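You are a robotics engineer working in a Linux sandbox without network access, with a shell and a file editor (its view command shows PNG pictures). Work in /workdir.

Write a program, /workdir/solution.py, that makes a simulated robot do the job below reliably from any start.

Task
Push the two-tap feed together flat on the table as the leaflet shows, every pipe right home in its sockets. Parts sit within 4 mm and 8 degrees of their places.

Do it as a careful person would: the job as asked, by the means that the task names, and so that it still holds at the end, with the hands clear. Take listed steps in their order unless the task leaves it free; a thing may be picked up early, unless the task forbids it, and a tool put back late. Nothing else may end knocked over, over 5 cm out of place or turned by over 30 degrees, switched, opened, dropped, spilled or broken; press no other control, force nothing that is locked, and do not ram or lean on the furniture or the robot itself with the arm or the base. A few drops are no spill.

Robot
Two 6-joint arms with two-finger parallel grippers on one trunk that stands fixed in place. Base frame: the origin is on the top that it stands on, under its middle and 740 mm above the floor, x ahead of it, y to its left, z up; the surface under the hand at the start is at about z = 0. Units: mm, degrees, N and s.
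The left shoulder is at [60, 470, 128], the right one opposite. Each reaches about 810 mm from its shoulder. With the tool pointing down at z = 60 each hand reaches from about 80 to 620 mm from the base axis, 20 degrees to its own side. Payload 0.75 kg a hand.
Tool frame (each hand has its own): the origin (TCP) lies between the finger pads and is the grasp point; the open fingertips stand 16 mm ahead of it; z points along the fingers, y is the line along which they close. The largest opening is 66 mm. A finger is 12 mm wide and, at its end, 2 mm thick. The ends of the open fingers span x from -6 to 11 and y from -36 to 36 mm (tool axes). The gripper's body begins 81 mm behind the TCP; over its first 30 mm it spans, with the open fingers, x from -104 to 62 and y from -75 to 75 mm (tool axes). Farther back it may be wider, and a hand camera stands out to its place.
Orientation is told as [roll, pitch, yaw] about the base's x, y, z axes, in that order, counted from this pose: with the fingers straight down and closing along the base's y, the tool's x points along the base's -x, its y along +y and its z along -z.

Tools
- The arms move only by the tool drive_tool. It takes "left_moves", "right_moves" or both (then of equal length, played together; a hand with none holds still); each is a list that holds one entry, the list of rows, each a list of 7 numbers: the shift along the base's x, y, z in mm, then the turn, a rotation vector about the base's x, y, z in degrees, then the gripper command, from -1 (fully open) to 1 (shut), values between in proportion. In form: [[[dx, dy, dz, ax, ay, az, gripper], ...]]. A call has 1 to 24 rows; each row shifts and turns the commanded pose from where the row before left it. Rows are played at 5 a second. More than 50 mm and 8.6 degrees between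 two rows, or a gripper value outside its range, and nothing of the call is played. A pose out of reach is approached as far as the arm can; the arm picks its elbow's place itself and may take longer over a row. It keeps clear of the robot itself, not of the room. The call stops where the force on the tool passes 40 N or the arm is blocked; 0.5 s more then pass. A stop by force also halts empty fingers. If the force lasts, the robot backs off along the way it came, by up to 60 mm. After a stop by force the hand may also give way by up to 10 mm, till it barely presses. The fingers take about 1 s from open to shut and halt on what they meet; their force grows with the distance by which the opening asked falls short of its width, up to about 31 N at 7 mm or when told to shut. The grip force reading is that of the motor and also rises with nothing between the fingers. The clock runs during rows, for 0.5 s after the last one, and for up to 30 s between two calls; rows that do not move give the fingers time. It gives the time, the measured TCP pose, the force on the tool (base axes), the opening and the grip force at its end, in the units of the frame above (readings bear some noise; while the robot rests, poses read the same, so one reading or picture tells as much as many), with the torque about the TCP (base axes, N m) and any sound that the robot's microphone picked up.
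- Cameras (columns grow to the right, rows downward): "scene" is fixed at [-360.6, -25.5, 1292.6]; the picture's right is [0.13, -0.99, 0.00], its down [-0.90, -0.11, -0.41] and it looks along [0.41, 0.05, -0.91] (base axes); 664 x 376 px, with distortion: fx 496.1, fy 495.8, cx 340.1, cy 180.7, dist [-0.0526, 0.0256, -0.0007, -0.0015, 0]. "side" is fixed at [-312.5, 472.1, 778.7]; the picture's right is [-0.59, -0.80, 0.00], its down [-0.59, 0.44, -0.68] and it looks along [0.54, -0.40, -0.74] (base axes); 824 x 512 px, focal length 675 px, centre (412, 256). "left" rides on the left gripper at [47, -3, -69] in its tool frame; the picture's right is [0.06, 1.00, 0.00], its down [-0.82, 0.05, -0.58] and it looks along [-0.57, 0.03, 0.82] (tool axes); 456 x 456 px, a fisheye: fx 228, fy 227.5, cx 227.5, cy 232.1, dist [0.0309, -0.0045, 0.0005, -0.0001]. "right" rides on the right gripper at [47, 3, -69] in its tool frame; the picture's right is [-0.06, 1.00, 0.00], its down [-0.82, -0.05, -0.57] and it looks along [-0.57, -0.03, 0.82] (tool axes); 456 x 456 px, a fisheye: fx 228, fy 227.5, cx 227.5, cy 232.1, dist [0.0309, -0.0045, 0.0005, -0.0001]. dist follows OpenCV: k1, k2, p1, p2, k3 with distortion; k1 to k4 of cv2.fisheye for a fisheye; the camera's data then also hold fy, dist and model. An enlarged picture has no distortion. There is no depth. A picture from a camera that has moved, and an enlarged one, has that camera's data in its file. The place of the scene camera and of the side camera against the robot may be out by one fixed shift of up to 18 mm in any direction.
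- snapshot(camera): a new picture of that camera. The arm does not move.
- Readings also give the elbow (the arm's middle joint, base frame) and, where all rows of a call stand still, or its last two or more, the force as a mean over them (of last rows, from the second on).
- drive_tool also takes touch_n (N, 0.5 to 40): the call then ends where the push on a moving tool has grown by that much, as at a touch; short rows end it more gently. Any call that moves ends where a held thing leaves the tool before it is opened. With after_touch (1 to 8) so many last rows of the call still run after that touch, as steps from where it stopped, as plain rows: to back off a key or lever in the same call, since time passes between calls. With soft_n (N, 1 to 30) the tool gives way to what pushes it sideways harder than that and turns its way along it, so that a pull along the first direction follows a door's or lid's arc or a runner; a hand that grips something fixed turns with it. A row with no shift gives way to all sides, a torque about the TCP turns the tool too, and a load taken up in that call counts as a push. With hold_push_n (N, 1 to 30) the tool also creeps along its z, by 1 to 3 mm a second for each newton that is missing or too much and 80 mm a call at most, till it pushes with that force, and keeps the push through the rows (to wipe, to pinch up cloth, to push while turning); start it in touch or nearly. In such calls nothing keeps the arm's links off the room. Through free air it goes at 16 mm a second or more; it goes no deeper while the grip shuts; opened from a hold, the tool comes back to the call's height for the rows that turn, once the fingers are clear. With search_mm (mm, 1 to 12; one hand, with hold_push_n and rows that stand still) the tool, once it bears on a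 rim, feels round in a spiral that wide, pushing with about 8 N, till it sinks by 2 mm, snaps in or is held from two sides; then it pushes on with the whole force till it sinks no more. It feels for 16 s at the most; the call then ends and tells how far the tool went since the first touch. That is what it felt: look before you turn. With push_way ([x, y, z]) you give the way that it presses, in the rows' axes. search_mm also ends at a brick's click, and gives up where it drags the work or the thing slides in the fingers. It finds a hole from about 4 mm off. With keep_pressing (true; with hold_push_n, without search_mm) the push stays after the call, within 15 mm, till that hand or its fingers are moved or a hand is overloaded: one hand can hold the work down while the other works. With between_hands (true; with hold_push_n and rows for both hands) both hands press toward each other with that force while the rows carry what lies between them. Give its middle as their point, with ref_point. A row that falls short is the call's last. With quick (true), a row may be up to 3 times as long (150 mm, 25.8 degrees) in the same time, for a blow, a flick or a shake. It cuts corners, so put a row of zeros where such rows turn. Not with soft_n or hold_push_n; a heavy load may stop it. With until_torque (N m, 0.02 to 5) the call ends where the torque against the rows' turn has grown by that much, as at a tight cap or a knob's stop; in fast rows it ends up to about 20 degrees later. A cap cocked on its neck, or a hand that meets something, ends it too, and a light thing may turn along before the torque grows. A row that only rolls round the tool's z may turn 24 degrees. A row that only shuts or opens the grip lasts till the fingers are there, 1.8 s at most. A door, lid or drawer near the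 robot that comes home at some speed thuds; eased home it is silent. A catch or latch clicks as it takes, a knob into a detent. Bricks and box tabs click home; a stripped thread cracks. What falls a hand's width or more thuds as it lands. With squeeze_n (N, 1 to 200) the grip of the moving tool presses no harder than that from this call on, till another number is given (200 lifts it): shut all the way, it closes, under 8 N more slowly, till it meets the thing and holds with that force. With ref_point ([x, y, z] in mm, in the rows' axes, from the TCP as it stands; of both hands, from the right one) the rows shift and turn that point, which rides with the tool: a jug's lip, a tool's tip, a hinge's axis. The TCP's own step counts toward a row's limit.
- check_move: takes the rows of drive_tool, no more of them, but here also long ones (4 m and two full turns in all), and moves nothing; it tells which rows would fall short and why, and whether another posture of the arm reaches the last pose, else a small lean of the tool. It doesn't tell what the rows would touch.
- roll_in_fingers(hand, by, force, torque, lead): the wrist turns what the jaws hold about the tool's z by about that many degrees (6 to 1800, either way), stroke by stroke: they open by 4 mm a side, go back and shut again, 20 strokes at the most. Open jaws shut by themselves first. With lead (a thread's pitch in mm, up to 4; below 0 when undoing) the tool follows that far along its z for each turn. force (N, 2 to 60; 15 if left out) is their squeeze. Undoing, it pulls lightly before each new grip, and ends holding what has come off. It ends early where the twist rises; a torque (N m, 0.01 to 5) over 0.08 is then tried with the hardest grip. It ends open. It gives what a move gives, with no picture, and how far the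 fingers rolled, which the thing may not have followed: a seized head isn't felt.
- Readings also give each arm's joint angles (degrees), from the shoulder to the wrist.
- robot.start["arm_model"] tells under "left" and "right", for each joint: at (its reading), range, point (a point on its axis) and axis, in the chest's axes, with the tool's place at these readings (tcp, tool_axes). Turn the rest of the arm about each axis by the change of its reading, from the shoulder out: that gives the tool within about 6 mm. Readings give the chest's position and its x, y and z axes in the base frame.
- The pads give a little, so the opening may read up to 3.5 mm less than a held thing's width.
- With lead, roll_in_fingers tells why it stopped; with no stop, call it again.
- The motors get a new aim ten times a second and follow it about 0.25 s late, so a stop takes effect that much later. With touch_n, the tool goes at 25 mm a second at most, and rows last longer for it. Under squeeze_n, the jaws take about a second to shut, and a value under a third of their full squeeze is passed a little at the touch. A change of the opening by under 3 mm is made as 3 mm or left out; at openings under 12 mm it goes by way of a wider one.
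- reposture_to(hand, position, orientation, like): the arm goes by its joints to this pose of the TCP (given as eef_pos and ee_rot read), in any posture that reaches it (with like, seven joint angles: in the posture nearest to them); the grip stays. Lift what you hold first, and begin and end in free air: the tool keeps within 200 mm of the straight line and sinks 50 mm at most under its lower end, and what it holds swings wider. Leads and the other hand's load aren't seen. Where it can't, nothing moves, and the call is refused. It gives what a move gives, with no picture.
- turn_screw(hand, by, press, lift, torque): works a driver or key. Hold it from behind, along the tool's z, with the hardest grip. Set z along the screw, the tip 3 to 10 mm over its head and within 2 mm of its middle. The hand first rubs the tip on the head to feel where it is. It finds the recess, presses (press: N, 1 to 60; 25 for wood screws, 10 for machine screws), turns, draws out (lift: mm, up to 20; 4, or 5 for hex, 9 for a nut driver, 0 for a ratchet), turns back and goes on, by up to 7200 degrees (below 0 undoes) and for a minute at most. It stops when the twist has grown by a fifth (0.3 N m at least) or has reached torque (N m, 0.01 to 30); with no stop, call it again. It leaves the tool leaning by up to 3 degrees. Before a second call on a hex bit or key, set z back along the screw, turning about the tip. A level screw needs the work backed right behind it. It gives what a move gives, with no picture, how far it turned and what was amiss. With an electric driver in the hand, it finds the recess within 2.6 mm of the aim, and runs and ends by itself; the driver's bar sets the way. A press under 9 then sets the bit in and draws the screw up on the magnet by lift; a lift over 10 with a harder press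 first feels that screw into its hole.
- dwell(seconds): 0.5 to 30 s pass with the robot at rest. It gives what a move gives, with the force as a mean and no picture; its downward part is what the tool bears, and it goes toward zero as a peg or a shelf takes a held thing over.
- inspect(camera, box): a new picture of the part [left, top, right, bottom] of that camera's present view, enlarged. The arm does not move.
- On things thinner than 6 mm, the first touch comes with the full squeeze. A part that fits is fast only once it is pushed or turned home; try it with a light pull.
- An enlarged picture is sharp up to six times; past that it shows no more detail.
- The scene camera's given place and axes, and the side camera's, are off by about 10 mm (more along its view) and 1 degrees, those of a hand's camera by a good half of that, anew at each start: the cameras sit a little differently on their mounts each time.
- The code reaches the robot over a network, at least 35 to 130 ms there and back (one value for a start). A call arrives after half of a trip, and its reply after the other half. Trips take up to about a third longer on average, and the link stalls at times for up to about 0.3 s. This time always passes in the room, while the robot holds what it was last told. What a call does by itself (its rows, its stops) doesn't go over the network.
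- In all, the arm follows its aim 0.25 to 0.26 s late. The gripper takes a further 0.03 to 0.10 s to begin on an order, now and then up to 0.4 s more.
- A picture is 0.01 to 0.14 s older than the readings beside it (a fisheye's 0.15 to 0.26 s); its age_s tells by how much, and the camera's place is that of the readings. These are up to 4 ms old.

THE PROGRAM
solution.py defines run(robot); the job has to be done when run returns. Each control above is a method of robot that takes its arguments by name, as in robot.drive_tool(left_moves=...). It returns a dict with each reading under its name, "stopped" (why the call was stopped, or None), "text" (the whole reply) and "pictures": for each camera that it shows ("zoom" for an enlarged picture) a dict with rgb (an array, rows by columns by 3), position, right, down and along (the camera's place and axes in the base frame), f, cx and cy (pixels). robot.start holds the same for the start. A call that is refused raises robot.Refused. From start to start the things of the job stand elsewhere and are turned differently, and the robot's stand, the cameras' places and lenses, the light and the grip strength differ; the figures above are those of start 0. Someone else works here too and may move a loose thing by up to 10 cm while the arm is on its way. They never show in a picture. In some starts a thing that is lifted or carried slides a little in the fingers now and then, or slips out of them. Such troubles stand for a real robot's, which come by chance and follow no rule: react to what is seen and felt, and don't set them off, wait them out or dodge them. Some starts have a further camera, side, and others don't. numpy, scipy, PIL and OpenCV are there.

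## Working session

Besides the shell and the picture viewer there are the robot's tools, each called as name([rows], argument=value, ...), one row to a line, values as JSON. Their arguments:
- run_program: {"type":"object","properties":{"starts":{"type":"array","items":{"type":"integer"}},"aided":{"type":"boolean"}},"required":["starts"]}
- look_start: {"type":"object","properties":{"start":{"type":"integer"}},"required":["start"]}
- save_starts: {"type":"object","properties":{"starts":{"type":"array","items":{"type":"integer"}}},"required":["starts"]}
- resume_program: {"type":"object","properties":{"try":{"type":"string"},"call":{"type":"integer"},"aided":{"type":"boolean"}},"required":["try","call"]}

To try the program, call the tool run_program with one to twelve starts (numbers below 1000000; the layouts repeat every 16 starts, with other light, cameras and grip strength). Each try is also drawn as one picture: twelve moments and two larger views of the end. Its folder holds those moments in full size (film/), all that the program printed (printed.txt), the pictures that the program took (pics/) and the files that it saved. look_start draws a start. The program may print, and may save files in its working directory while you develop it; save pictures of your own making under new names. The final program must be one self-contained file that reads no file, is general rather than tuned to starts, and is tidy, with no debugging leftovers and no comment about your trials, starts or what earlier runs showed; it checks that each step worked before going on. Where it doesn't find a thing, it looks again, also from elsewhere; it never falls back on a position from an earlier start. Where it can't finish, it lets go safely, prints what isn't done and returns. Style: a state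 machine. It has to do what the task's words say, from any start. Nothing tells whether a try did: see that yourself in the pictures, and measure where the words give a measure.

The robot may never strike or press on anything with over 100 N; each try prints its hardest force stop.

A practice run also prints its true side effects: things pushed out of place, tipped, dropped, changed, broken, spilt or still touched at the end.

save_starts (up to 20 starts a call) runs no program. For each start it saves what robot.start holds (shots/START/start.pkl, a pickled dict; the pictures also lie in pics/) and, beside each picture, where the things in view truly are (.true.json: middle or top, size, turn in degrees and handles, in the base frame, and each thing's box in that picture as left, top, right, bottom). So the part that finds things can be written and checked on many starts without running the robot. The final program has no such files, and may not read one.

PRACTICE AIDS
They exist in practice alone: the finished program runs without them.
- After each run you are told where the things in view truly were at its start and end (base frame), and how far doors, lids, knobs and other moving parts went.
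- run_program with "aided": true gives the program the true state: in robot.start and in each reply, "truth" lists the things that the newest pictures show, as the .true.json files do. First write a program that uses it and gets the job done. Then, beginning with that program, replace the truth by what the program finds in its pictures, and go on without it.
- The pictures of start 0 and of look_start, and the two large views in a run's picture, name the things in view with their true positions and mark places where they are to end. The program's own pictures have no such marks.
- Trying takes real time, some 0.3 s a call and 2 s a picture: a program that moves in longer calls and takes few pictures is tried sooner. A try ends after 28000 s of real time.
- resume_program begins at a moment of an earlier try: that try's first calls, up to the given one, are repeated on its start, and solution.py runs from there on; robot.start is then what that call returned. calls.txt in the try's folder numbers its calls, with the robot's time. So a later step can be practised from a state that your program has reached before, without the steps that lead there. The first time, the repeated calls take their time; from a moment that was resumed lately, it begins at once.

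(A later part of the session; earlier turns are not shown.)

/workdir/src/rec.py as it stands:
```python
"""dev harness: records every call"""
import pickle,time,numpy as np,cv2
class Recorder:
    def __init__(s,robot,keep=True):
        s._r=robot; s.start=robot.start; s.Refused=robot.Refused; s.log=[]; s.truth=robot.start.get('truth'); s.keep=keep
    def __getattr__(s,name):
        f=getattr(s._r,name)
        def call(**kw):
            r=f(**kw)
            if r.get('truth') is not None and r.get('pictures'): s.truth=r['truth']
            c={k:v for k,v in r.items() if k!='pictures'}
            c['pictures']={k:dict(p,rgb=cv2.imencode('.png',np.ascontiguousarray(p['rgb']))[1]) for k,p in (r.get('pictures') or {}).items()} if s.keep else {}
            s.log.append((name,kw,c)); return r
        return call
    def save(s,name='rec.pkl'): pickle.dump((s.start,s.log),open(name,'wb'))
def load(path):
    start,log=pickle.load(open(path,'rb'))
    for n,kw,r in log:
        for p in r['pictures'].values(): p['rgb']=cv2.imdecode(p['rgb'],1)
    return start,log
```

```bash
cd /workdir; ls; cat parts/*.py | cmp - solution.py && echo same; wc solution.py; ls parts; cat tmp/score_050.txt; cat src/score.py
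```

```text
parts
pics
runs
shots
solution.py
src
start0
tmp
same
 1927 11457 98290 solution.py
00_head.py
10_geometry.py
20_kinematics.py
30_shapes.py
40_pictures.py
50_arm.py
60_map.py
70_planning.py
80_rig.py
90_job.py
6000 TRUE tee-frame max 1.3 best-fit max 0.8 | lp(-0.2,0.2) lp(0.1,-0.3) el(0.1,1.3) el(0.7,0.5) sp(-0.1,0.8) sp(0.6,0.8) sp(0.7,0.1) so(0.5,1.2) so(0.2,1.3)
6001 TRUE tee-frame max 2.5 best-fit max 2.0 | lp(0.4,0.3) lp(0.9,0.4) el(-0.6,0.4) el(0.4,1.4) sp(0.5,0.0) sp(1.6,0.2) sp(0.5,1.2) so(0.5,0.4) so(2.4,-0.5)
6002 TRUE tee-frame max 3.2 best-fit max 1.3 | lp(-0.5,0.1) lp(1.6,0.9) el(-0.5,-0.2) el(1.6,2.2) sp(0.3,-0.3) sp(1.4,2.3) sp(-0.4,0.1) so(0.5,0.2) so(1.6,2.7)
6003 TRUE tee-frame max 4.7 best-fit max 2.0 | lp(0.0,-1.3) lp(0.2,0.2) el(0.5,-2.4) el(-0.1,0.3) sp(1.7,-3.0) sp(0.1,-0.2) sp(-0.7,0.1) so(3.2,-3.5) so(0.6,-0.7)
6004 TRUE tee-frame max 2.4 best-fit max 1.7 | lp(-0.7,0.3) lp(0.3,0.7) el(-2.0,0.9) el(1.0,2.1) sp(-0.8,0.1) sp(0.2,1.9) sp(-0.7,0.1) so(-0.2,0.6) so(-0.2,1.4)
6005 TRUE tee-frame max 1.9 best-fit max 1.0 | lp(0.3,0.3) lp(1.3,0.7) el(-0.0,1.9) el(1.0,1.1) sp(0.2,1.1) sp(1.2,0.9) sp(0.3,0.1) so(-0.2,1.6) so(0.8,1.4)
6006 TRUE tee-frame max 2.8 best-fit max 1.4 | lp(-1.8,1.3) lp(0.3,0.7) el(-2.0,1.9) el(0.0,1.1) sp(-1.9,2.1) sp(0.2,0.9) sp(0.3,1.1) so(-1.2,1.6) so(-0.2,1.4)
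6007 TRUE tee-frame max 1.8 best-fit max 1.4 | lp(-1.0,0.5) lp(0.0,0.5) el(-0.5,0.0) el(0.5,1.0) sp(-1.0,-0.5) sp(1.0,1.5) sp(0.0,1.1) so(-1.0,-1.0) so(1.0,1.0)
6008 TRUE tee-frame max 3.9 best-fit max 1.9 | lp(-0.2,1.2) lp(0.1,-0.3) el(-0.8,2.4) el(1.6,-0.6) sp(-0.9,2.9) sp(0.5,-1.2) sp(0.7,0.1) so(-1.4,3.3) so(-1.2,-3.7)
6009 TRUE tee-frame max 1.5 best-fit max 0.9 | lp(0.7,-1.3) lp(0.7,0.3) el(-0.1,-0.9) el(1.0,-0.1) sp(-0.2,-1.1) sp(0.8,0.1) sp(-0.3,0.1) so(0.2,-0.6) so(0.2,-0.4)
6010 TRUE tee-frame max 2.4 best-fit max 1.3 | lp(-0.3,0.7) lp(-0.3,-0.7) el(-1.0,2.1) el(-0.0,-0.1) sp(-1.2,1.9) sp(-0.2,-0.9) sp(-0.3,1.1) so(0.2,2.4) so(-0.8,-0.4)
6011 TRUE tee-frame max 2.6 best-fit max 1.5 | lp(-0.6,-0.1) lp(0.5,0.1) el(-0.7,-0.8) el(0.5,0.8) sp(0.5,-0.8) sp(0.7,0.7) sp(-0.6,1.1) so(2.2,-1.4) so(0.5,1.2)
"""score.py: lines 'name teeyaw x y x y ...' with the ten parts' centres in the order of the reply"""
import sys; sys.path.insert(0,'/workdir/src')
from judge import judge
N=['feed tee','long pipe','feed elbow','short pipe','brass-ended socket','long pipe','feed elbow','short pipe','brass-ended socket','short pipe']
for l in sys.stdin:
    w=l.split()
    if w:
        v=list(map(float,w[1:])); print(w[0],judge([dict(name=n,centre=[v[1+2*i],v[2+2*i],16],yaw=v[0]) for i,n in enumerate(N)]).replace(' z (16, 16)',''))
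```

```bash
cd /workdir; cat parts/90_job.py
```

```text
# ---------------------------------------------------------------- the job, as a state machine

VIEWS = np.array([(230, 200, 215, 180, 20), (200, 260, 190, 100, 25), (230, 200, 190, 0, 25),
                  (230, 130, 180, -50, 25), (200, 130, 170, -130, 25), (170, 230, 170, -150, 25)], float)
WIGGLE = 0.8 * np.array([(0, 0), (1, 0), (0, 1), (-1, 0), (0, -1)])
ENTRY_HEIGHTS = (0.5, -1.5, 2.5, -3, 0.5, -1.5, 4, -3, 1.5)
MOST_OFFSET, MOST_SHORTFALL, MOST_SLIDE = 3.5, 3.0, 8.0
MOST_STATES, MOST_SETBACKS, MOST_NUDGES, MOST_RETURNS = 900, 50, 14, 4


class Job:
    """Each state is a method that returns the next state. After a Setback the next state is `recover`."""

    def __init__(self, robot):
        self.rig = Rig(robot)
        self.map, self.planner, self.arms = self.rig.map, self.rig.planner, self.rig.arms
        self.steps = leaflet_steps()
        self.origin = self.chosen_origin = None
        self.step = self.part = self.grip = self.steady = self.goal = self.joint = self.mouth = None
        self.setbacks = self.tries = self.nudges = self.returns = 0
        self.checked = False

    def run(self, state):
        for _ in range(MOST_STATES):
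            try:
                state = state()
            except Setback as setback:
                print("Setback:", setback)
                self.setbacks += 1
                state = self.recover
            if state is None or self.setbacks > MOST_SETBACKS:
                break
        self.finish()

    @property
    def waiting(self):
        return [step for step in self.steps if step.part is None]

    def decide(self):
        """Chooses what to do next from what the map shows."""
        if not all(arm.calibrated for arm in self.arms):
            return self.calibrate
        if self.map.leaflet is None:
            return self.survey
        if self.origin is None:
            self.planner.note_table()
        self.note_progress()
        if self.map.lost:
            return self.search
        self.locate_feed()
        if any(part.standing for part in self.map.known):
            return self.topple
        if not self.waiting:
            return self.inspect
        self.step = step = self.waiting[0]
        if self.has_drifted():
            return self.slide_back
        grips = self.planner.fitting_grips(step, self.origin)
        options = [(self.planner.first_fit(grips, part, part.T), part)
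                   for part in self.map.known if part.loose and part.shape is step.shape]
        if not options:
            raise Setback(f"there is no loose part for the {step.name}")
        self.grip, self.part = min(options, key=lambda option: (option[0] is None, -step.side * option[1].T[1, 3]))
        self.goal = self.origin
        if self.in_the_way(20):
            return self.clear
        if self.grip is None:
            return self.relay
        return self.fetch if step.parent else self.carry

    def note_progress(self):
        """A step is done when the map has a part in its joint."""
        for step in self.steps[1:]:
            step.part = next((joint.part for joint in self.map.joints
                              if joint.parent is step.parent.part and joint.parent_port == step.parent_port), None)
        self.checked = self.checked and not self.waiting

    def locate_feed(self):
        """The feed's frame is chosen freely at first; from the first joint on it is the tee's own."""
        tee = self.map.parts[0]
        if self.origin is None:
            self.origin = self.chosen_origin = self.planner.choose_origin(self.steps)
        if self.map.joints:
            self.origin = flat(*tee.T[:2, 3], FITTING_RADIUS, heading(tee.T[:3, 0]))
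        else:
            miss = difference(tee.T, self.origin)
            self.steps[0].part = tee if length(miss[:2]) < 7 and abs(miss[5]) < 4 else None

    def has_drifted(self):
        """Whether the pushes have shifted the feed so far that the next step is short of room."""
        if not self.map.joints or self.returns == MOST_RETURNS:
            return False
        now, then = (self.planner.hands_for(self.step, origin)[0] for origin in (self.origin, self.chosen_origin))
        return now < min(-2, then - 3)

    def in_the_way(self, margin):
        zone, used = self.planner.zone(self.step, self.origin), (self.part, self.steps[0].part)
        return [part for part in self.map.known
                if part.loose and part not in used and gaps(part.balls, zone).min() < margin]

    def kept_free(self, steps):
        return np.vstack([NO_BALLS] + [self.planner.zone(step, self.origin) for step in steps])

    # ------------------------------------------------------------ finding things

    def view(self, arm, view):
        x, y, z, facing, lean = view + self.planner.random.normal(0, 6, 5) * bool(self.setbacks)
        self.rig.travel(arm, arm.joints_to(frame((x, y * arm.side, z), tool_axes(facing * arm.side, lean))))

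    def calibrate(self):
        """Finds where each camera sits on its hand, and how far the hands are from where they are read."""
        pictures = []
        for view in VIEWS:
            for arm in sorted(self.arms, key=lambda arm: -arm.side * arm.tool[1, 3]):
                self.view(arm, view)
                pictures.append(self.rig.shoot(arm))
        for arm in self.arms:
            mount = find_mount(arm, [picture for picture in pictures if picture.arm is arm])
            if mount is None:
                raise Setback(f"the {arm.name} fingertips were not found in the pictures")
            arm.mount, arm.calibrated = mount, True
        for start in (50, 15):
            self.map.align(pictures, start)
        return self.decide

    def survey(self):
        """Finds the leaflet and the parts."""
        pictures = []
        for view in VIEWS[::-1]:
            for arm in self.arms:
                self.view(arm, view)
                pictures += self.rig.look(arm)
        self.map.leaflet = Leaflet.find(pictures)
        if self.map.leaflet is None:
            raise Setback("the leaflet was not found")
        return self.decide

    def search(self):
        """Looks for a missing part round where it was last seen, and then all over the table."""
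        part, random, searched = self.map.lost[0], self.planner.random, [(150, 0)]
        low, high = np.transpose([self.planner.table, (-400, 400)])
        for attempt in range(22):
            if part.last_place is not None and attempt < 9:
                point = np.clip(random.normal(part.last_place[:2], 20 * attempt), low, high)
            else:
                point = max(random.uniform(low, high, (12, 2)), key=lambda point: length(searched - point).min())
            searched.append(point)
            for picture in self.rig.look_at(self.arms[int(point[1] < 0)], point, 130):
                for step in self.waiting:
                    if part.local is None and step.shape is part.shape and step.parent and step.parent.part:
                        poses = [step.in_feed(step.backed_off(out)) for out in np.arange(0, step.depth - 4, 3)]
                        self.map.seek_in(picture, Joint(part, step.port, step.parent.part, step.parent_port), poses)
                self.map.seek_lost(picture)
            if part.local is not None:
                return self.decide
        raise Setback(f"a {part.shape.name} was not found")

    # ------------------------------------------------------------ moving loose parts

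    def clear(self):
        """Plans to move a part out of the way, if it can be to where it is easy to take later."""
        for part in self.in_the_way(20):
            uses = [step for step in self.waiting if step.shape is part.shape and step.side * part.T[1, 3] >= 0]
            wishes = [(self.waiting, self.planner.fitting_grips(step, self.origin)) for step in uses[:1]]
            for steps, next_grips in wishes + [(self.waiting, None), ([self.step], None)]:
                plan = self.planner.transfer(part, self.kept_free(steps), part.T[:3, 3], next_grips)
                if plan:
                    self.part, (self.grip, self.goal) = part, plan
                    return self.carry
        raise Setback(f"there is no room for the {self.step.name}")

    def relay(self):
        """Plans to move the next part to where it can be taken with the grip that fits it."""
        step = self.step
        near = (self.origin @ step.backed_off(60) if step.parent else self.origin)[:3, 3]
        plan = (self.planner.transfer(self.part, NO_BALLS, near, self.planner.fitting_grips(step, self.origin))
                or self.planner.transfer(self.part, placed(self.part.T, step.shape.balls), near))
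        if not plan:
            raise Setback(f"the {step.name} cannot be taken where it lies")
        self.grip, self.goal = plan
        return self.carry

    def topple(self):
        """Takes a part that has fallen on its end, and puts it down so far tilted that it settles on its side."""
        self.part = part = next(part for part in self.map.known if part.standing)
        back, facing = (14, 180) if (part.T @ part.shape.ports[0])[2, 0] > 0 else (2 * part.shape.reach - 14, 0)
        for turn, arm in itertools.product(range(0, 360, 30), self.arms):
            T = stepped(part.T, np.r_[0, 0, 0, turn * EZ])
            steep, self.grip = (Grip(arm, part.shape, 0, back, facing, lean) for lean in (50, 25))
            if self.planner.first_fit([steep], part, T):
                part.local = T
                self.rig.rest(self.planner.other(arm))
                self.rig.take(steep, part)
                self.rig.rise(arm)
                return self.lay_down
        raise Setback(f"the standing {part.shape.name} cannot be taken")

    def carry(self):
        """Moves a loose part to another place."""
        self.rig.rest(self.planner.other(self.grip.arm))
        self.rig.take(self.grip, self.part)
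        self.rig.rise(self.grip.arm)
        self.rig.put(self.grip, self.goal)
        return self.decide

    # ------------------------------------------------------------ making a joint

    def aim(self, depth, aside=(0, 0)):
        """The pushing hand's pose with the part in line with the joint and `depth` mm into it."""
        port = self.step.steady.part.T @ self.mouth
        axis = -port[:3, 0]
        across = unit(np.cross(EZ, axis))
        own = frame(port[:3, 3], np.column_stack([axis, across, np.cross(axis, across)])) @ frame((depth, *aside))
        return own @ inverse(self.part.local @ self.part.shape.ports[self.joint.port])

    @property
    def entry_height(self):
        """How far above the joint's axis the present try aims. A long pipe's end looks higher than it is."""
        return ENTRY_HEIGHTS[self.tries] - 2 * (self.joint.parent.shape is LONG_PIPE)

    def look_at_joint(self):
        """Measures the joint with both cameras, and notes where its mouth is against the steadied fitting."""
        for search in (SEARCH, WIDE_SEARCH):
            self.rig.look(self.grip.arm, self.steady.arm, search=search)
            if self.joint.parent.local is None:
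                break
            if all(part.seen > 4 and part.agreement > 0.2 for part in (self.part, self.joint.parent)):
                self.mouth = inverse(self.step.steady.part.T) @ self.joint.frames()[1]
                return self.joint.state()
            for part in (self.part, self.step.steady.part):
                self.map.blur(part, SLIDE_SPREAD)
        raise Setback(f"the joint of the {self.step.name} is not clearly seen")

    def fetch(self):
        """Picks up the next part with the grip that will push it on, and brings it above its joint."""
        arm, step, part = self.grip.arm, self.step, self.part
        _, pushing, self.steady = self.planner.hands_for(step, self.origin)
        self.rig.rest(self.steady.arm)
        self.rig.take(self.grip, part)
        if self.grip.port != step.port:
            part.local = part.local @ flat(0, 0, 0, 180)
        self.rig.rise(arm)
        self.joint, self.tries = Joint(part, step.port, step.parent.part, step.parent_port), 0
        self.rig.carry_to(arm, above(self.origin @ step.backed_off(step.depth + LEAD_IN) @ inverse(part.local)))
        slide = difference(inverse(part.local), pushing.T)
        if max(length(slide[:3]), length(slide[3:])) > MOST_SLIDE:
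            raise Setback(f"the {step.name} has slid in the fingers")
        return self.hold

    def hold(self):
        """Steadies the feed with the other hand, and lowers the part before its joint."""
        part = self.step.steady.part
        if part.local is None or length(difference(part.T, self.origin @ self.step.steady.place)) > 20:
            raise Setback(f"the {part.shape.name} is not where it was")
        self.rig.take(self.steady, part)
        self.raise_mouth()
        if self.in_the_way(2):
            raise Setback(f"something lies in the way of the {self.step.name}")
        self.rig.reach(self.grip.arm, self.aim(-LEAD_IN), 3.0, 2)
        return self.line_up

    def raise_mouth(self):
        """Lifts and tips the steadied fitting till a pipe's end is high enough for a fitting to go over it."""
        arm, height = self.steady.arm, 15 if self.part.shape.is_pipe else max(21, 19 - self.entry_height)
        for _ in range(3):
            self.look_at_joint()
            port = self.joint.frames()[1]
            missing = min(height - port[2, 3], 7)
            if missing < 1.2:
                break
            tip = np.degrees(0.6 * missing / max((port - arm.tool)[:3, 3] @ port[:3, 0], 60))
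            self.rig.reach(arm, stepped(arm.tool, np.r_[0.4 * missing * EZ, tip * np.cross(port[:3, 0], EZ)]), 1.2, 2)

    def line_up(self):
        """Brings the part in line with the joint, just short of it."""
        _, offset, turn = self.look_at_joint()
        for _ in range(4):
            if length(offset) > 15:
                break
            self.rig.reach(self.grip.arm, self.aim(-4), 1.4, 2, 5)
            _, offset, turn = self.look_at_joint()
            if length(offset) < 2.5 and length(turn) < 2:
                break
        if length(offset) > 5:
            raise Setback(f"the {self.step.name} does not come in line")
        return self.enter

    def enter(self):
        """Wiggles the part in by a few millimetres, allowing each time for how it has strayed."""
        arm, depth, aside = self.grip.arm, 0.0, np.array([0, self.entry_height])
        self.rig.reach(arm, self.aim(-1.5, aside), 1.2, 2, 2)
        for _ in range(3):
            goal, axis = self.aim(depth + 6.5, aside), self.joint.frames()[0][:3, 0]
            self.rig.press({arm: [self.aim(depth + 3.5, aside + wiggle) for wiggle in WIGGLE] + [goal]}, 2)
            arm.learn_across(goal, axis)
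            depth = self.look_at_joint()[0]
            if depth > 3.2:
                return self.slide_on
        return self.back_off

    def back_off(self):
        """Draws the part back for a try at another height, since heights are hard to see from above."""
        self.tries += 1
        if self.tries == len(ENTRY_HEIGHTS):
            raise Setback(f"the {self.step.name} does not go on")
        self.rig.reach(self.grip.arm, self.aim(-7), 2.0, 2, 5)
        self.raise_mouth()
        return self.line_up

    def slide_on(self):
        """Slides the part on in strokes. Where it binds, it is wiggled and the other hand leans against it."""
        arm, other = self.grip.arm, self.steady.arm
        anchor, axis, lean = other.tool, self.joint.frames()[0][:3, 0], 0.0
        for _ in range(8):
            if self.step.shortfall(self.part) < 8:
                break
            lean = np.clip(lean + 1.5 * (other.tool - anchor)[:3, 3] @ axis, 0, 30)
            depth = self.joint.state()[0] + min(self.step.shortfall(self.part) - 5, 9) + lean / 2
            wiggles = [self.aim(depth, 2 * wiggle) for wiggle in WIGGLE[1:] if lean > 3]
            self.rig.press({arm: wiggles + [self.aim(depth)], other: [shifted(anchor, -lean * axis)]}, 4)
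        return self.push

    def push(self):
        """Pushes the part home, and harder each time that the pictures show it short."""
        arm, step = self.grip.arm, self.step
        for beyond in (3.5, 4.5, 6):
            self.rig.press({arm: [self.aim(self.joint.state()[0] + step.shortfall(self.part) + beyond)]}, 3)
            self.rig.relax(arm, self.steady.arm)
            self.look_at_joint()
            if step.shortfall(self.part) < 1.0:
                break
        if step.shortfall(self.part) > 4:
            raise Setback(f"the {step.name} does not go home")
        return self.release

    def release(self):
        self.map.join(self.joint)
        self.rig.let_go(self.steady.arm, self.grip.arm)
        self.rig.look(*self.arms)
        return self.decide

    # ------------------------------------------------------------ checking the feed, and setting it right

    @property
    def ends(self):
        """The steps whose parts can be seen whole: the fittings and the branch pipe."""
        return [step for step in self.steps
                if step.part and step.part.fitted and (not step.shape.is_pipe or step.side == 0)]

    def faults(self, margin=0.0):
        """The parts that are not home, or not in their places against the tee."""
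        return [step for step in self.ends[1:] if step.shortfall(step.part) > MOST_SHORTFALL - margin
                or length((step.part.T - self.origin @ step.place)[:2, 3]) > MOST_OFFSET - margin]

    def correction(self, step):
        """The shift and turn that bring a part to its place in the frame that suits the whole feed best."""
        places, spots = np.array([(end.place[:3, 3], end.part.T[:3, 3]) for end in self.ends]).transpose(1, 0, 2)
        a, b = places - places.mean(0), spots - spots.mean(0)
        R = rot(heading((np.sum(a * b), np.cross(a, b)[:, 2].sum())) * EZ)
        best = frame(spots.mean(0) - R @ places.mean(0), R)
        if step.parent and step.shortfall(step.part) > 1.2:
            axis = (best @ step.place @ step.shape.ports[step.port])[:3, 0]
            best = shifted(best, axis * (step.shortfall(step.part) - (best @ step.place - step.part.T)[:3, 3] @ axis))
        return difference(best @ step.place, step.part.T) * [1, 1, 0, 0, 0, 1]

    def misfit(self, step):
        """How far a part is from its place, its turn counted by what it does to the parts beyond."""
        miss = self.correction(step)
        return length(miss[:2]) + {TEE: 130, ELBOW: 25}.get(step.shape, 0) * np.radians(abs(miss[5]))

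    def inspect(self):
        """Measures the whole feed, and chooses a part to nudge if anything is amiss."""
        for arm in self.arms:
            for x, y in ((115, -45), (30, 15)):
                self.rig.look_at(arm, apply(self.origin, (-x * arm.side, y, 0)), 90)
        if self.map.lost:
            return self.decide
        self.locate_feed()
        self.checked = True
        if not self.faults(1.3 * (1 - self.nudges / MOST_NUDGES)) or self.nudges == MOST_NUDGES:
            return None
        self.step = max(self.ends, key=self.misfit)
        return self.nudge

    def take_fitted(self, step):
        """Takes hold of a part of the feed, and returns the arm that has it."""
        _, pushing, steady = self.planner.hands_for(step if step.parent else self.steps[-1], self.origin)
        self.part, self.grip = step.part, pushing if step.parent else steady
        self.rig.rest(self.planner.other(self.grip.arm))
        self.rig.take(self.grip, self.part)
        return self.grip.arm

    def drag(self, by):
        self.rig.reach(self.grip.arm, stepped(self.part.T, by) @ inverse(self.part.local), tries=1, pace=3)

    def nudge(self):
        """Moves a fitted part to its place."""
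        self.nudges, self.checked = self.nudges + 1, False
        arm = self.take_fitted(self.step)
        for _ in range(3):
            self.rig.look(arm)
            if self.misfit(self.step) < 1.2:
                break
            self.drag(self.correction(self.step))
        self.rig.let_go(arm)
        return self.decide

    def slide_back(self):
        """Slides the feed by its tee toward the place chosen for it, as far as the loose parts allow."""
        self.returns += 1
        arm = self.take_fitted(self.steps[0])
        for _ in range(8):
            self.rig.look(arm)
            way = difference(self.chosen_origin, self.part.T) * [1, 1, 0, 0, 0, 1]
            size = length(way[:2]) + 2 * abs(way[5])
            feed = np.vstack([part.balls for part in self.map.known if part.fitted])
            loose = np.vstack([FIXED_BALLS] + [part.balls for part in self.map.known if part.loose])
            if size < 3 or gaps(feed + np.r_[8 * unit(way[:3]), 0], loose).min() < 6:
                break
            self.drag(way * min(1, 8 / size))
        self.rig.let_go(arm)
        self.rig.look(arm)
        return self.decide

    # ------------------------------------------------------------ setbacks and the end

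    def recover(self):
        """Leaves a part in its joint if it is well in, else draws it back; then frees the hands and lifts them."""
        carrier = self.grip.arm if self.grip and self.grip.arm.held and not self.part.fitted else None
        if carrier and self.joint and self.joint.part is self.part and self.joint.parent.local is not None:
            depth, offset, _ = self.joint.state()
            if depth > 10 and length(offset) < 6:
                self.map.join(self.joint)
                carrier = None
            elif depth > -5 and length(offset) < 10:
                back = -(depth + LEAD_IN) * self.joint.frames()[0][:3, 0]
                self.rig.reach(carrier, shifted(carrier.tool, back), 3.0, 2, 5)
        self.joint = None
        for arm in self.arms:
            if arm is not carrier and arm.grip > -1:
                self.rig.open_fingers(arm)
            if arm.tool[2, 3] < 55:
                self.rig.rise(arm)
        return self.lay_down if carrier else self.decide

    def lay_down(self):
        """Puts the part that is still in the hand on a free place."""
        for zone, spare in ((self.kept_free(self.waiting), 5), (NO_BALLS, 5), (NO_BALLS, TIGHTEST)):
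            plan = self.planner.find_place(self.part, [self.grip], zone, self.part.T[:3, 3], spare=spare)
            if plan:
                self.rig.rest(self.planner.other(self.grip.arm))
                self.rig.put(*plan)
                return self.decide
        raise Setback(f"there is no place for the {self.part.shape.name}")

    def finish(self):
        """Leaves the hands empty and clear, and tells what is not done."""
        for _ in range(3):
            try:
                if self.recover() == self.lay_down:
                    self.lay_down()
                for arm in self.arms:
                    self.rig.rest(arm)
                break
            except Setback as setback:
                print("Setback:", setback)
        self.note_progress()
        undone = [f"the {step.name} is not fitted" for step in self.waiting]
        if self.checked:
            undone += [f"the {step.name} is not right in its place" for step in self.faults()]
        elif not undone:
            undone = ["the feed has not been measured"]
        print("Not done: " + "; ".join(undone) if undone else "The feed is together.")


def run(robot):
    job = Job(robot)
    job.run(job.decide)
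```

```bash
cd /workdir; cat tmp/nud.py; ls runs | tail -30 | tr '\n' ' '; python tmp/nud.py 046 2>&1 | cut -c1-400 | head -40; cat src/judge.py
```

```text
import sys,re,glob,numpy as np
for f in sorted(sum([glob.glob(f'runs/{p}*/log.txt') for p in sys.argv[1:]],[])):
    L=open(f).read().split('\n'); out=[]
    for i,l in enumerate(L):
        if re.match(r'\[\d+\] (NUDGE|FINISH)',l):
            v=re.findall(r' (le|re|ls|rs|bp) (-?[\d.]+)\((-?[\d.]+),(-?[\d.]+),(-?[\d.]+)\)',l)
            if len(v)<5: continue
            m=max(np.hypot(float(x[2]),float(x[3])) for x in v); s=max(float(x[1]) for x in v)
            who=l.split()[2:4]; out.append('%.1f/%.1f%s'%(m,s,' '+('T' if who[0]=='tee' else who[0][0]+who[1][0]) if 'NUDGE' in l else ''))
    print(f.split('/')[1],' > '.join(out))
045_start4 046_start5208 046_start5212 046_start7018 046_start7023 046_start7049 046_start7094 047_start5208 048_start7015 048_start7031 048_start7041 048_start7061 048_start7069 048_start7072 048_start7083 048_start7085 048_start7091 049_start5208 050_start6000 050_start6001 050_start6002 050_start6003 050_start6004 050_start6005 050_start6006 050_start6007 050_start6008 050_start6009 050_start6010 050_start6011 046_start5208 3.8/3.0 ls > 3.5/1.5 rs > 1.4/1.4
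046_start5212 9.4/5.1 ls > 6.8/2.8 rs > 3.3/2.1 re > 4.0/4.2 rs > 2.1/0.8
046_start7018 3.6/2.2 rs > 2.5/1.4 re > 4.1/4.0 re > 3.2/1.1 rs > 2.0/1.3
046_start7023 6.2/4.6 ls > 2.6/1.9 rs > 2.3/1.8
046_start7049 4.4/4.4 re > 5.8/4.1 rs > 1.9/1.7
046_start7094 9.4/6.2 rs > 5.0/2.8 ls > 4.7/3.2 le > 2.2/1.0
"""measures a finished feed from true centres"""
import numpy as np,itertools
IDEAL={'feed tee':[(0,15.5)],'long pipe':[(-68,0),(68,0)],'feed elbow':[(-120.5,-15.5),(120.5,-15.5)],'short pipe':[(-136,-53),(136,-53),(0,54.4)],'brass-ended socket':[(-136,-88.5),(136,-88.5)]}
def judge(things):
    g={n:[t for t in things if t['name']==n] for n in IDEAL}
    if any(len(g[n])!=len(IDEAL[n]) for n in g): return 'incomplete truth '+str({n:len(v) for n,v in g.items()})
    tee=g['feed tee'][0]; a=np.radians(tee['yaw']); R=np.array([[np.cos(a),-np.sin(a)],[np.sin(a),np.cos(a)]])
    P,Q,N=[],[],[]
    for n in IDEAL:
        loc=[(np.array(t['centre'][:2])-tee['centre'][:2])@R+(0,15.5) for t in g[n]]
        best=min(itertools.permutations(loc),key=lambda p:np.abs(np.array(p)-IDEAL[n]).sum())
        P+=best; Q+=IDEAL[n]; N+=[n.split()[-1][:2] if 'pipe' not in n else n[0]+'p']*len(best)
    P,Q=np.array(P),np.array(Q,float); e=P-Q
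    p,q=P-P.mean(0),Q-Q.mean(0); th=np.arctan2((q[:,0]*p[:,1]-q[:,1]*p[:,0]).sum(),(p*q).sum())
    f=p-q@np.array([[np.cos(th),np.sin(th)],[-np.sin(th),np.cos(th)]])
    z=max(t['centre'][2] for v in g.values() for t in v),min(t['centre'][2] for v in g.values() for t in v)
    return 'TRUE tee-frame max %.1f best-fit max %.1f z %s | '%(np.hypot(*e.T).max(),np.hypot(*f.T).max(),z)+' '.join('%s(%.1f,%.1f)'%(n,*x) for n,x in zip(N[1:],e[1:]))
```

```bash
cd /workdir; cat src/harness.py | head -150; cat tmp/stub_solution.py
```

```text
"""development wrapper round the program: logs, checkpoints, overlays, resume"""
import sys,os,glob,pickle,copyreg,time,importlib,traceback,gzip
import numpy as np,cv2
sys.path[:0]=['/workdir/src','/workdir/tmp']
import rec,dv
def program(text=None):
    import types
    m=types.ModuleType('feed'); sys.modules['feed']=m
    src=text or ''.join(open(f).read() for f in sorted(glob.glob('/workdir/parts/*.py')))
    open('/workdir/tmp/feed_cat.py','w').write(src)
    exec(compile(src,'/workdir/tmp/feed_cat.py','exec'),m.__dict__)
    copyreg.pickle(m.Shape,lambda s:(shape_named,(s.name,)))
    return m
def shape_named(n): return [s for s in sys.modules['feed'].KIT if s.name==n][0]
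def dump(job):
    r=job.rig.robot; job.rig.robot=None
    try: return pickle.dumps(job)
    finally: job.rig.robot=r
def joint_text(j):
    d,o,t=j.state(); return 'depth %.1f off %s turn %s'%(d,o,t)
def feed_text(F,job):
    tee=job.steps[0].part
    if tee is None or tee.local is None: return ''
    o=F.flat(*tee.T[:2,3],16,F.heading(tee.T[:3,0])); out='tee %s %.1f '%(o[:2,3],F.heading(o[:3,0]))
    for s in job.steps[1:]:
        if s.part is not None and s.part.local is not None and s.steady.part is not None and s.steady.part.local is not None and (not s.shape.is_pipe or not any(c.parent is s and c.part for c in job.steps)):
            d=F.difference(F.inverse(o)@s.part.T,s.place); out+=' %s %.1f(%.1f,%.1f,%.1f)'%(''.join(w[0] for w in s.name.split()),s.shortfall(s.part),d[0],d[1],d[5])
    return out
def instrument(F,R,verbose=1,stop=None,save=True):
    """prints states and looks; keeps checkpoints"""
    R.points=[]; R.looks=0; R.job=None; t0=time.time()
    def wrap(name):
        f=getattr(F.Job,name)
        def g(self):
            R.job=self; R.points.append((len(R.log),name,dump(self)))
            print('[%d] %s %s %s %s  (%.0fs)'%(len(R.log),name.upper(),self.step.name if self.step else '',self.part.shape.name if self.part else '',self.grip.arm.name if self.grip else '',time.time()-t0),feed_text(F,self) if name in('decide','finish','nudge') else '')
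            if stop and stop(self,name): return None
            return f(self)
        g.__name__=name; setattr(F.Job,name,g)
    for n in STATES:
        if hasattr(F.Job,n): wrap(n)
    look=F.Rig.look
    def look2(self,*arms,**kw):
        pics=look(self,*arms,**kw); job=R.job; M=self.map
        if save:
            os.makedirs('ov',exist_ok=True)
            for k,p in enumerate(pics): cv2.imwrite('ov/%04d_%s.jpg'%(len(R.log)-len(pics)+k,p.arm.name),dv.overlay(M,p,2,gamma=.8))
        if verbose>0:
            s='   look %d %s'%(len(R.log),'+'.join(a.name[0] for a in arms))
            if job.part is not None and job.part.local is not None:
                s+=' seen %d/%.2f'%(job.part.seen,job.part.agreement)
                if job.joint and job.joint.part is job.part and job.part.arm and job.joint.parent.local is not None: s+=' '+joint_text(job.joint)+' z %.1f'%job.joint.frames()[1][2,3]+' par %d/%.2f'%(job.joint.parent.seen,job.joint.parent.agreement)
                elif R.truth: s+=' err %s'%dv.part_error(job.part,R.truth)
            print(s,'known',len(M.known))
        return pics
    F.Rig.look=look2
    if verbose>1:
        follow=F.Rig.follow
        def follow2(self,arm,path,pace):
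            follow(self,arm,path,pace); r=R.log[-1][2]
            print('     move %d %s n=%d miss %s F %s'%(len(R.log),arm.name[0],len(path),F.difference(arm.tool,arm.tool_at(path[-1])),np.array(r[arm.name+'_contact_force'])))
        F.Rig.follow=follow2
STATES='calibrate survey decide search clear relay topple carry fetch hold line_up enter back_off slide_on push release finish recover inspect nudge slide_back lay_down'.split()
def run(robot,verbose=1,stop=None,resume=None,patch=None,text=None):
    F=program(text); R=rec.Recorder(robot); out=sys.stdout; sys.stdout=open('log.txt','w'); t0=time.time()
    if patch: patch(F,R)
    instrument(F,R,verbose,stop)
    try:
        if resume:
            path,call=resume; _,name,blob=[p for p in pickle.load(gzip.open(path+'/points.pkl')) if p[0]==call][-1]
            job=pickle.loads(blob); job.rig.robot=R; R.log+=[('pad',{},{'pictures':{}})]*call; job.run(getattr(job,name))
        else: F.run(R)
    except Exception: print(traceback.format_exc())
    finally:
        R.save(); pickle.dump(R.points,gzip.open('points.pkl','wb',1))
        job=R.job; M=job.map
        line='END %ds calls %d setbacks %d nudges %d known %d %s'%(time.time()-t0,len(R.log),job.setbacks,job.nudges,len(M.known),feed_text(F,job)); print(line)
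        if R.truth:
            import judge; things=[]
            for cam in [c for c in('scene','side','left','right') if c in robot.start['pictures'] or c=='scene']:
                things+=[t for t in robot.snapshot(camera=cam)['truth'] if not any(t['centre']==u['centre'] for u in things)]
            print(judge.judge(things))
        sys.stdout.close(); sys.stdout=out
        L=[l for l in open('log.txt').read().split('\n') if l and l[0] not in '[ ']
        print('\n'.join(l[:260] for l in (L if len(L)<9 else L[:4]+['...']+L[-4:])))
import sys; sys.path.insert(0,'/workdir/src')
import harness
def run(robot): harness.run(robot,verbose=2)
```

```bash
cd /workdir; cp -r parts tmp/parts_050; sed -i 's/MOST_NUDGES, MOST_RETURNS = 900, 50, 14, 4/MOST_NUDGES, MOST_RETURNS = 900, 50, 17, 4/; s/self.faults(1.3 \* (1 - self.nudges/self.faults(1.7 * (1 - self.nudges/; s/if self.misfit(self.step) < 1.2:/if self.misfit(self.step) < 0.9:/' parts/90_job.py; diff tmp/parts_050/90_job.py parts/90_job.py; cp tmp/stub_solution.py solution.py
```

```text
8c8
< MOST_STATES, MOST_SETBACKS, MOST_NUDGES, MOST_RETURNS = 900, 50, 14, 4
---
> MOST_STATES, MOST_SETBACKS, MOST_NUDGES, MOST_RETURNS = 900, 50, 17, 4
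380c380
<         if not self.faults(1.3 * (1 - self.nudges / MOST_NUDGES)) or self.nudges == MOST_NUDGES:
---
>         if not self.faults(1.7 * (1 - self.nudges / MOST_NUDGES)) or self.nudges == MOST_NUDGES:
402c402
<             if self.misfit(self.step) < 1.2:
---
>             if self.misfit(self.step) < 0.9:
```

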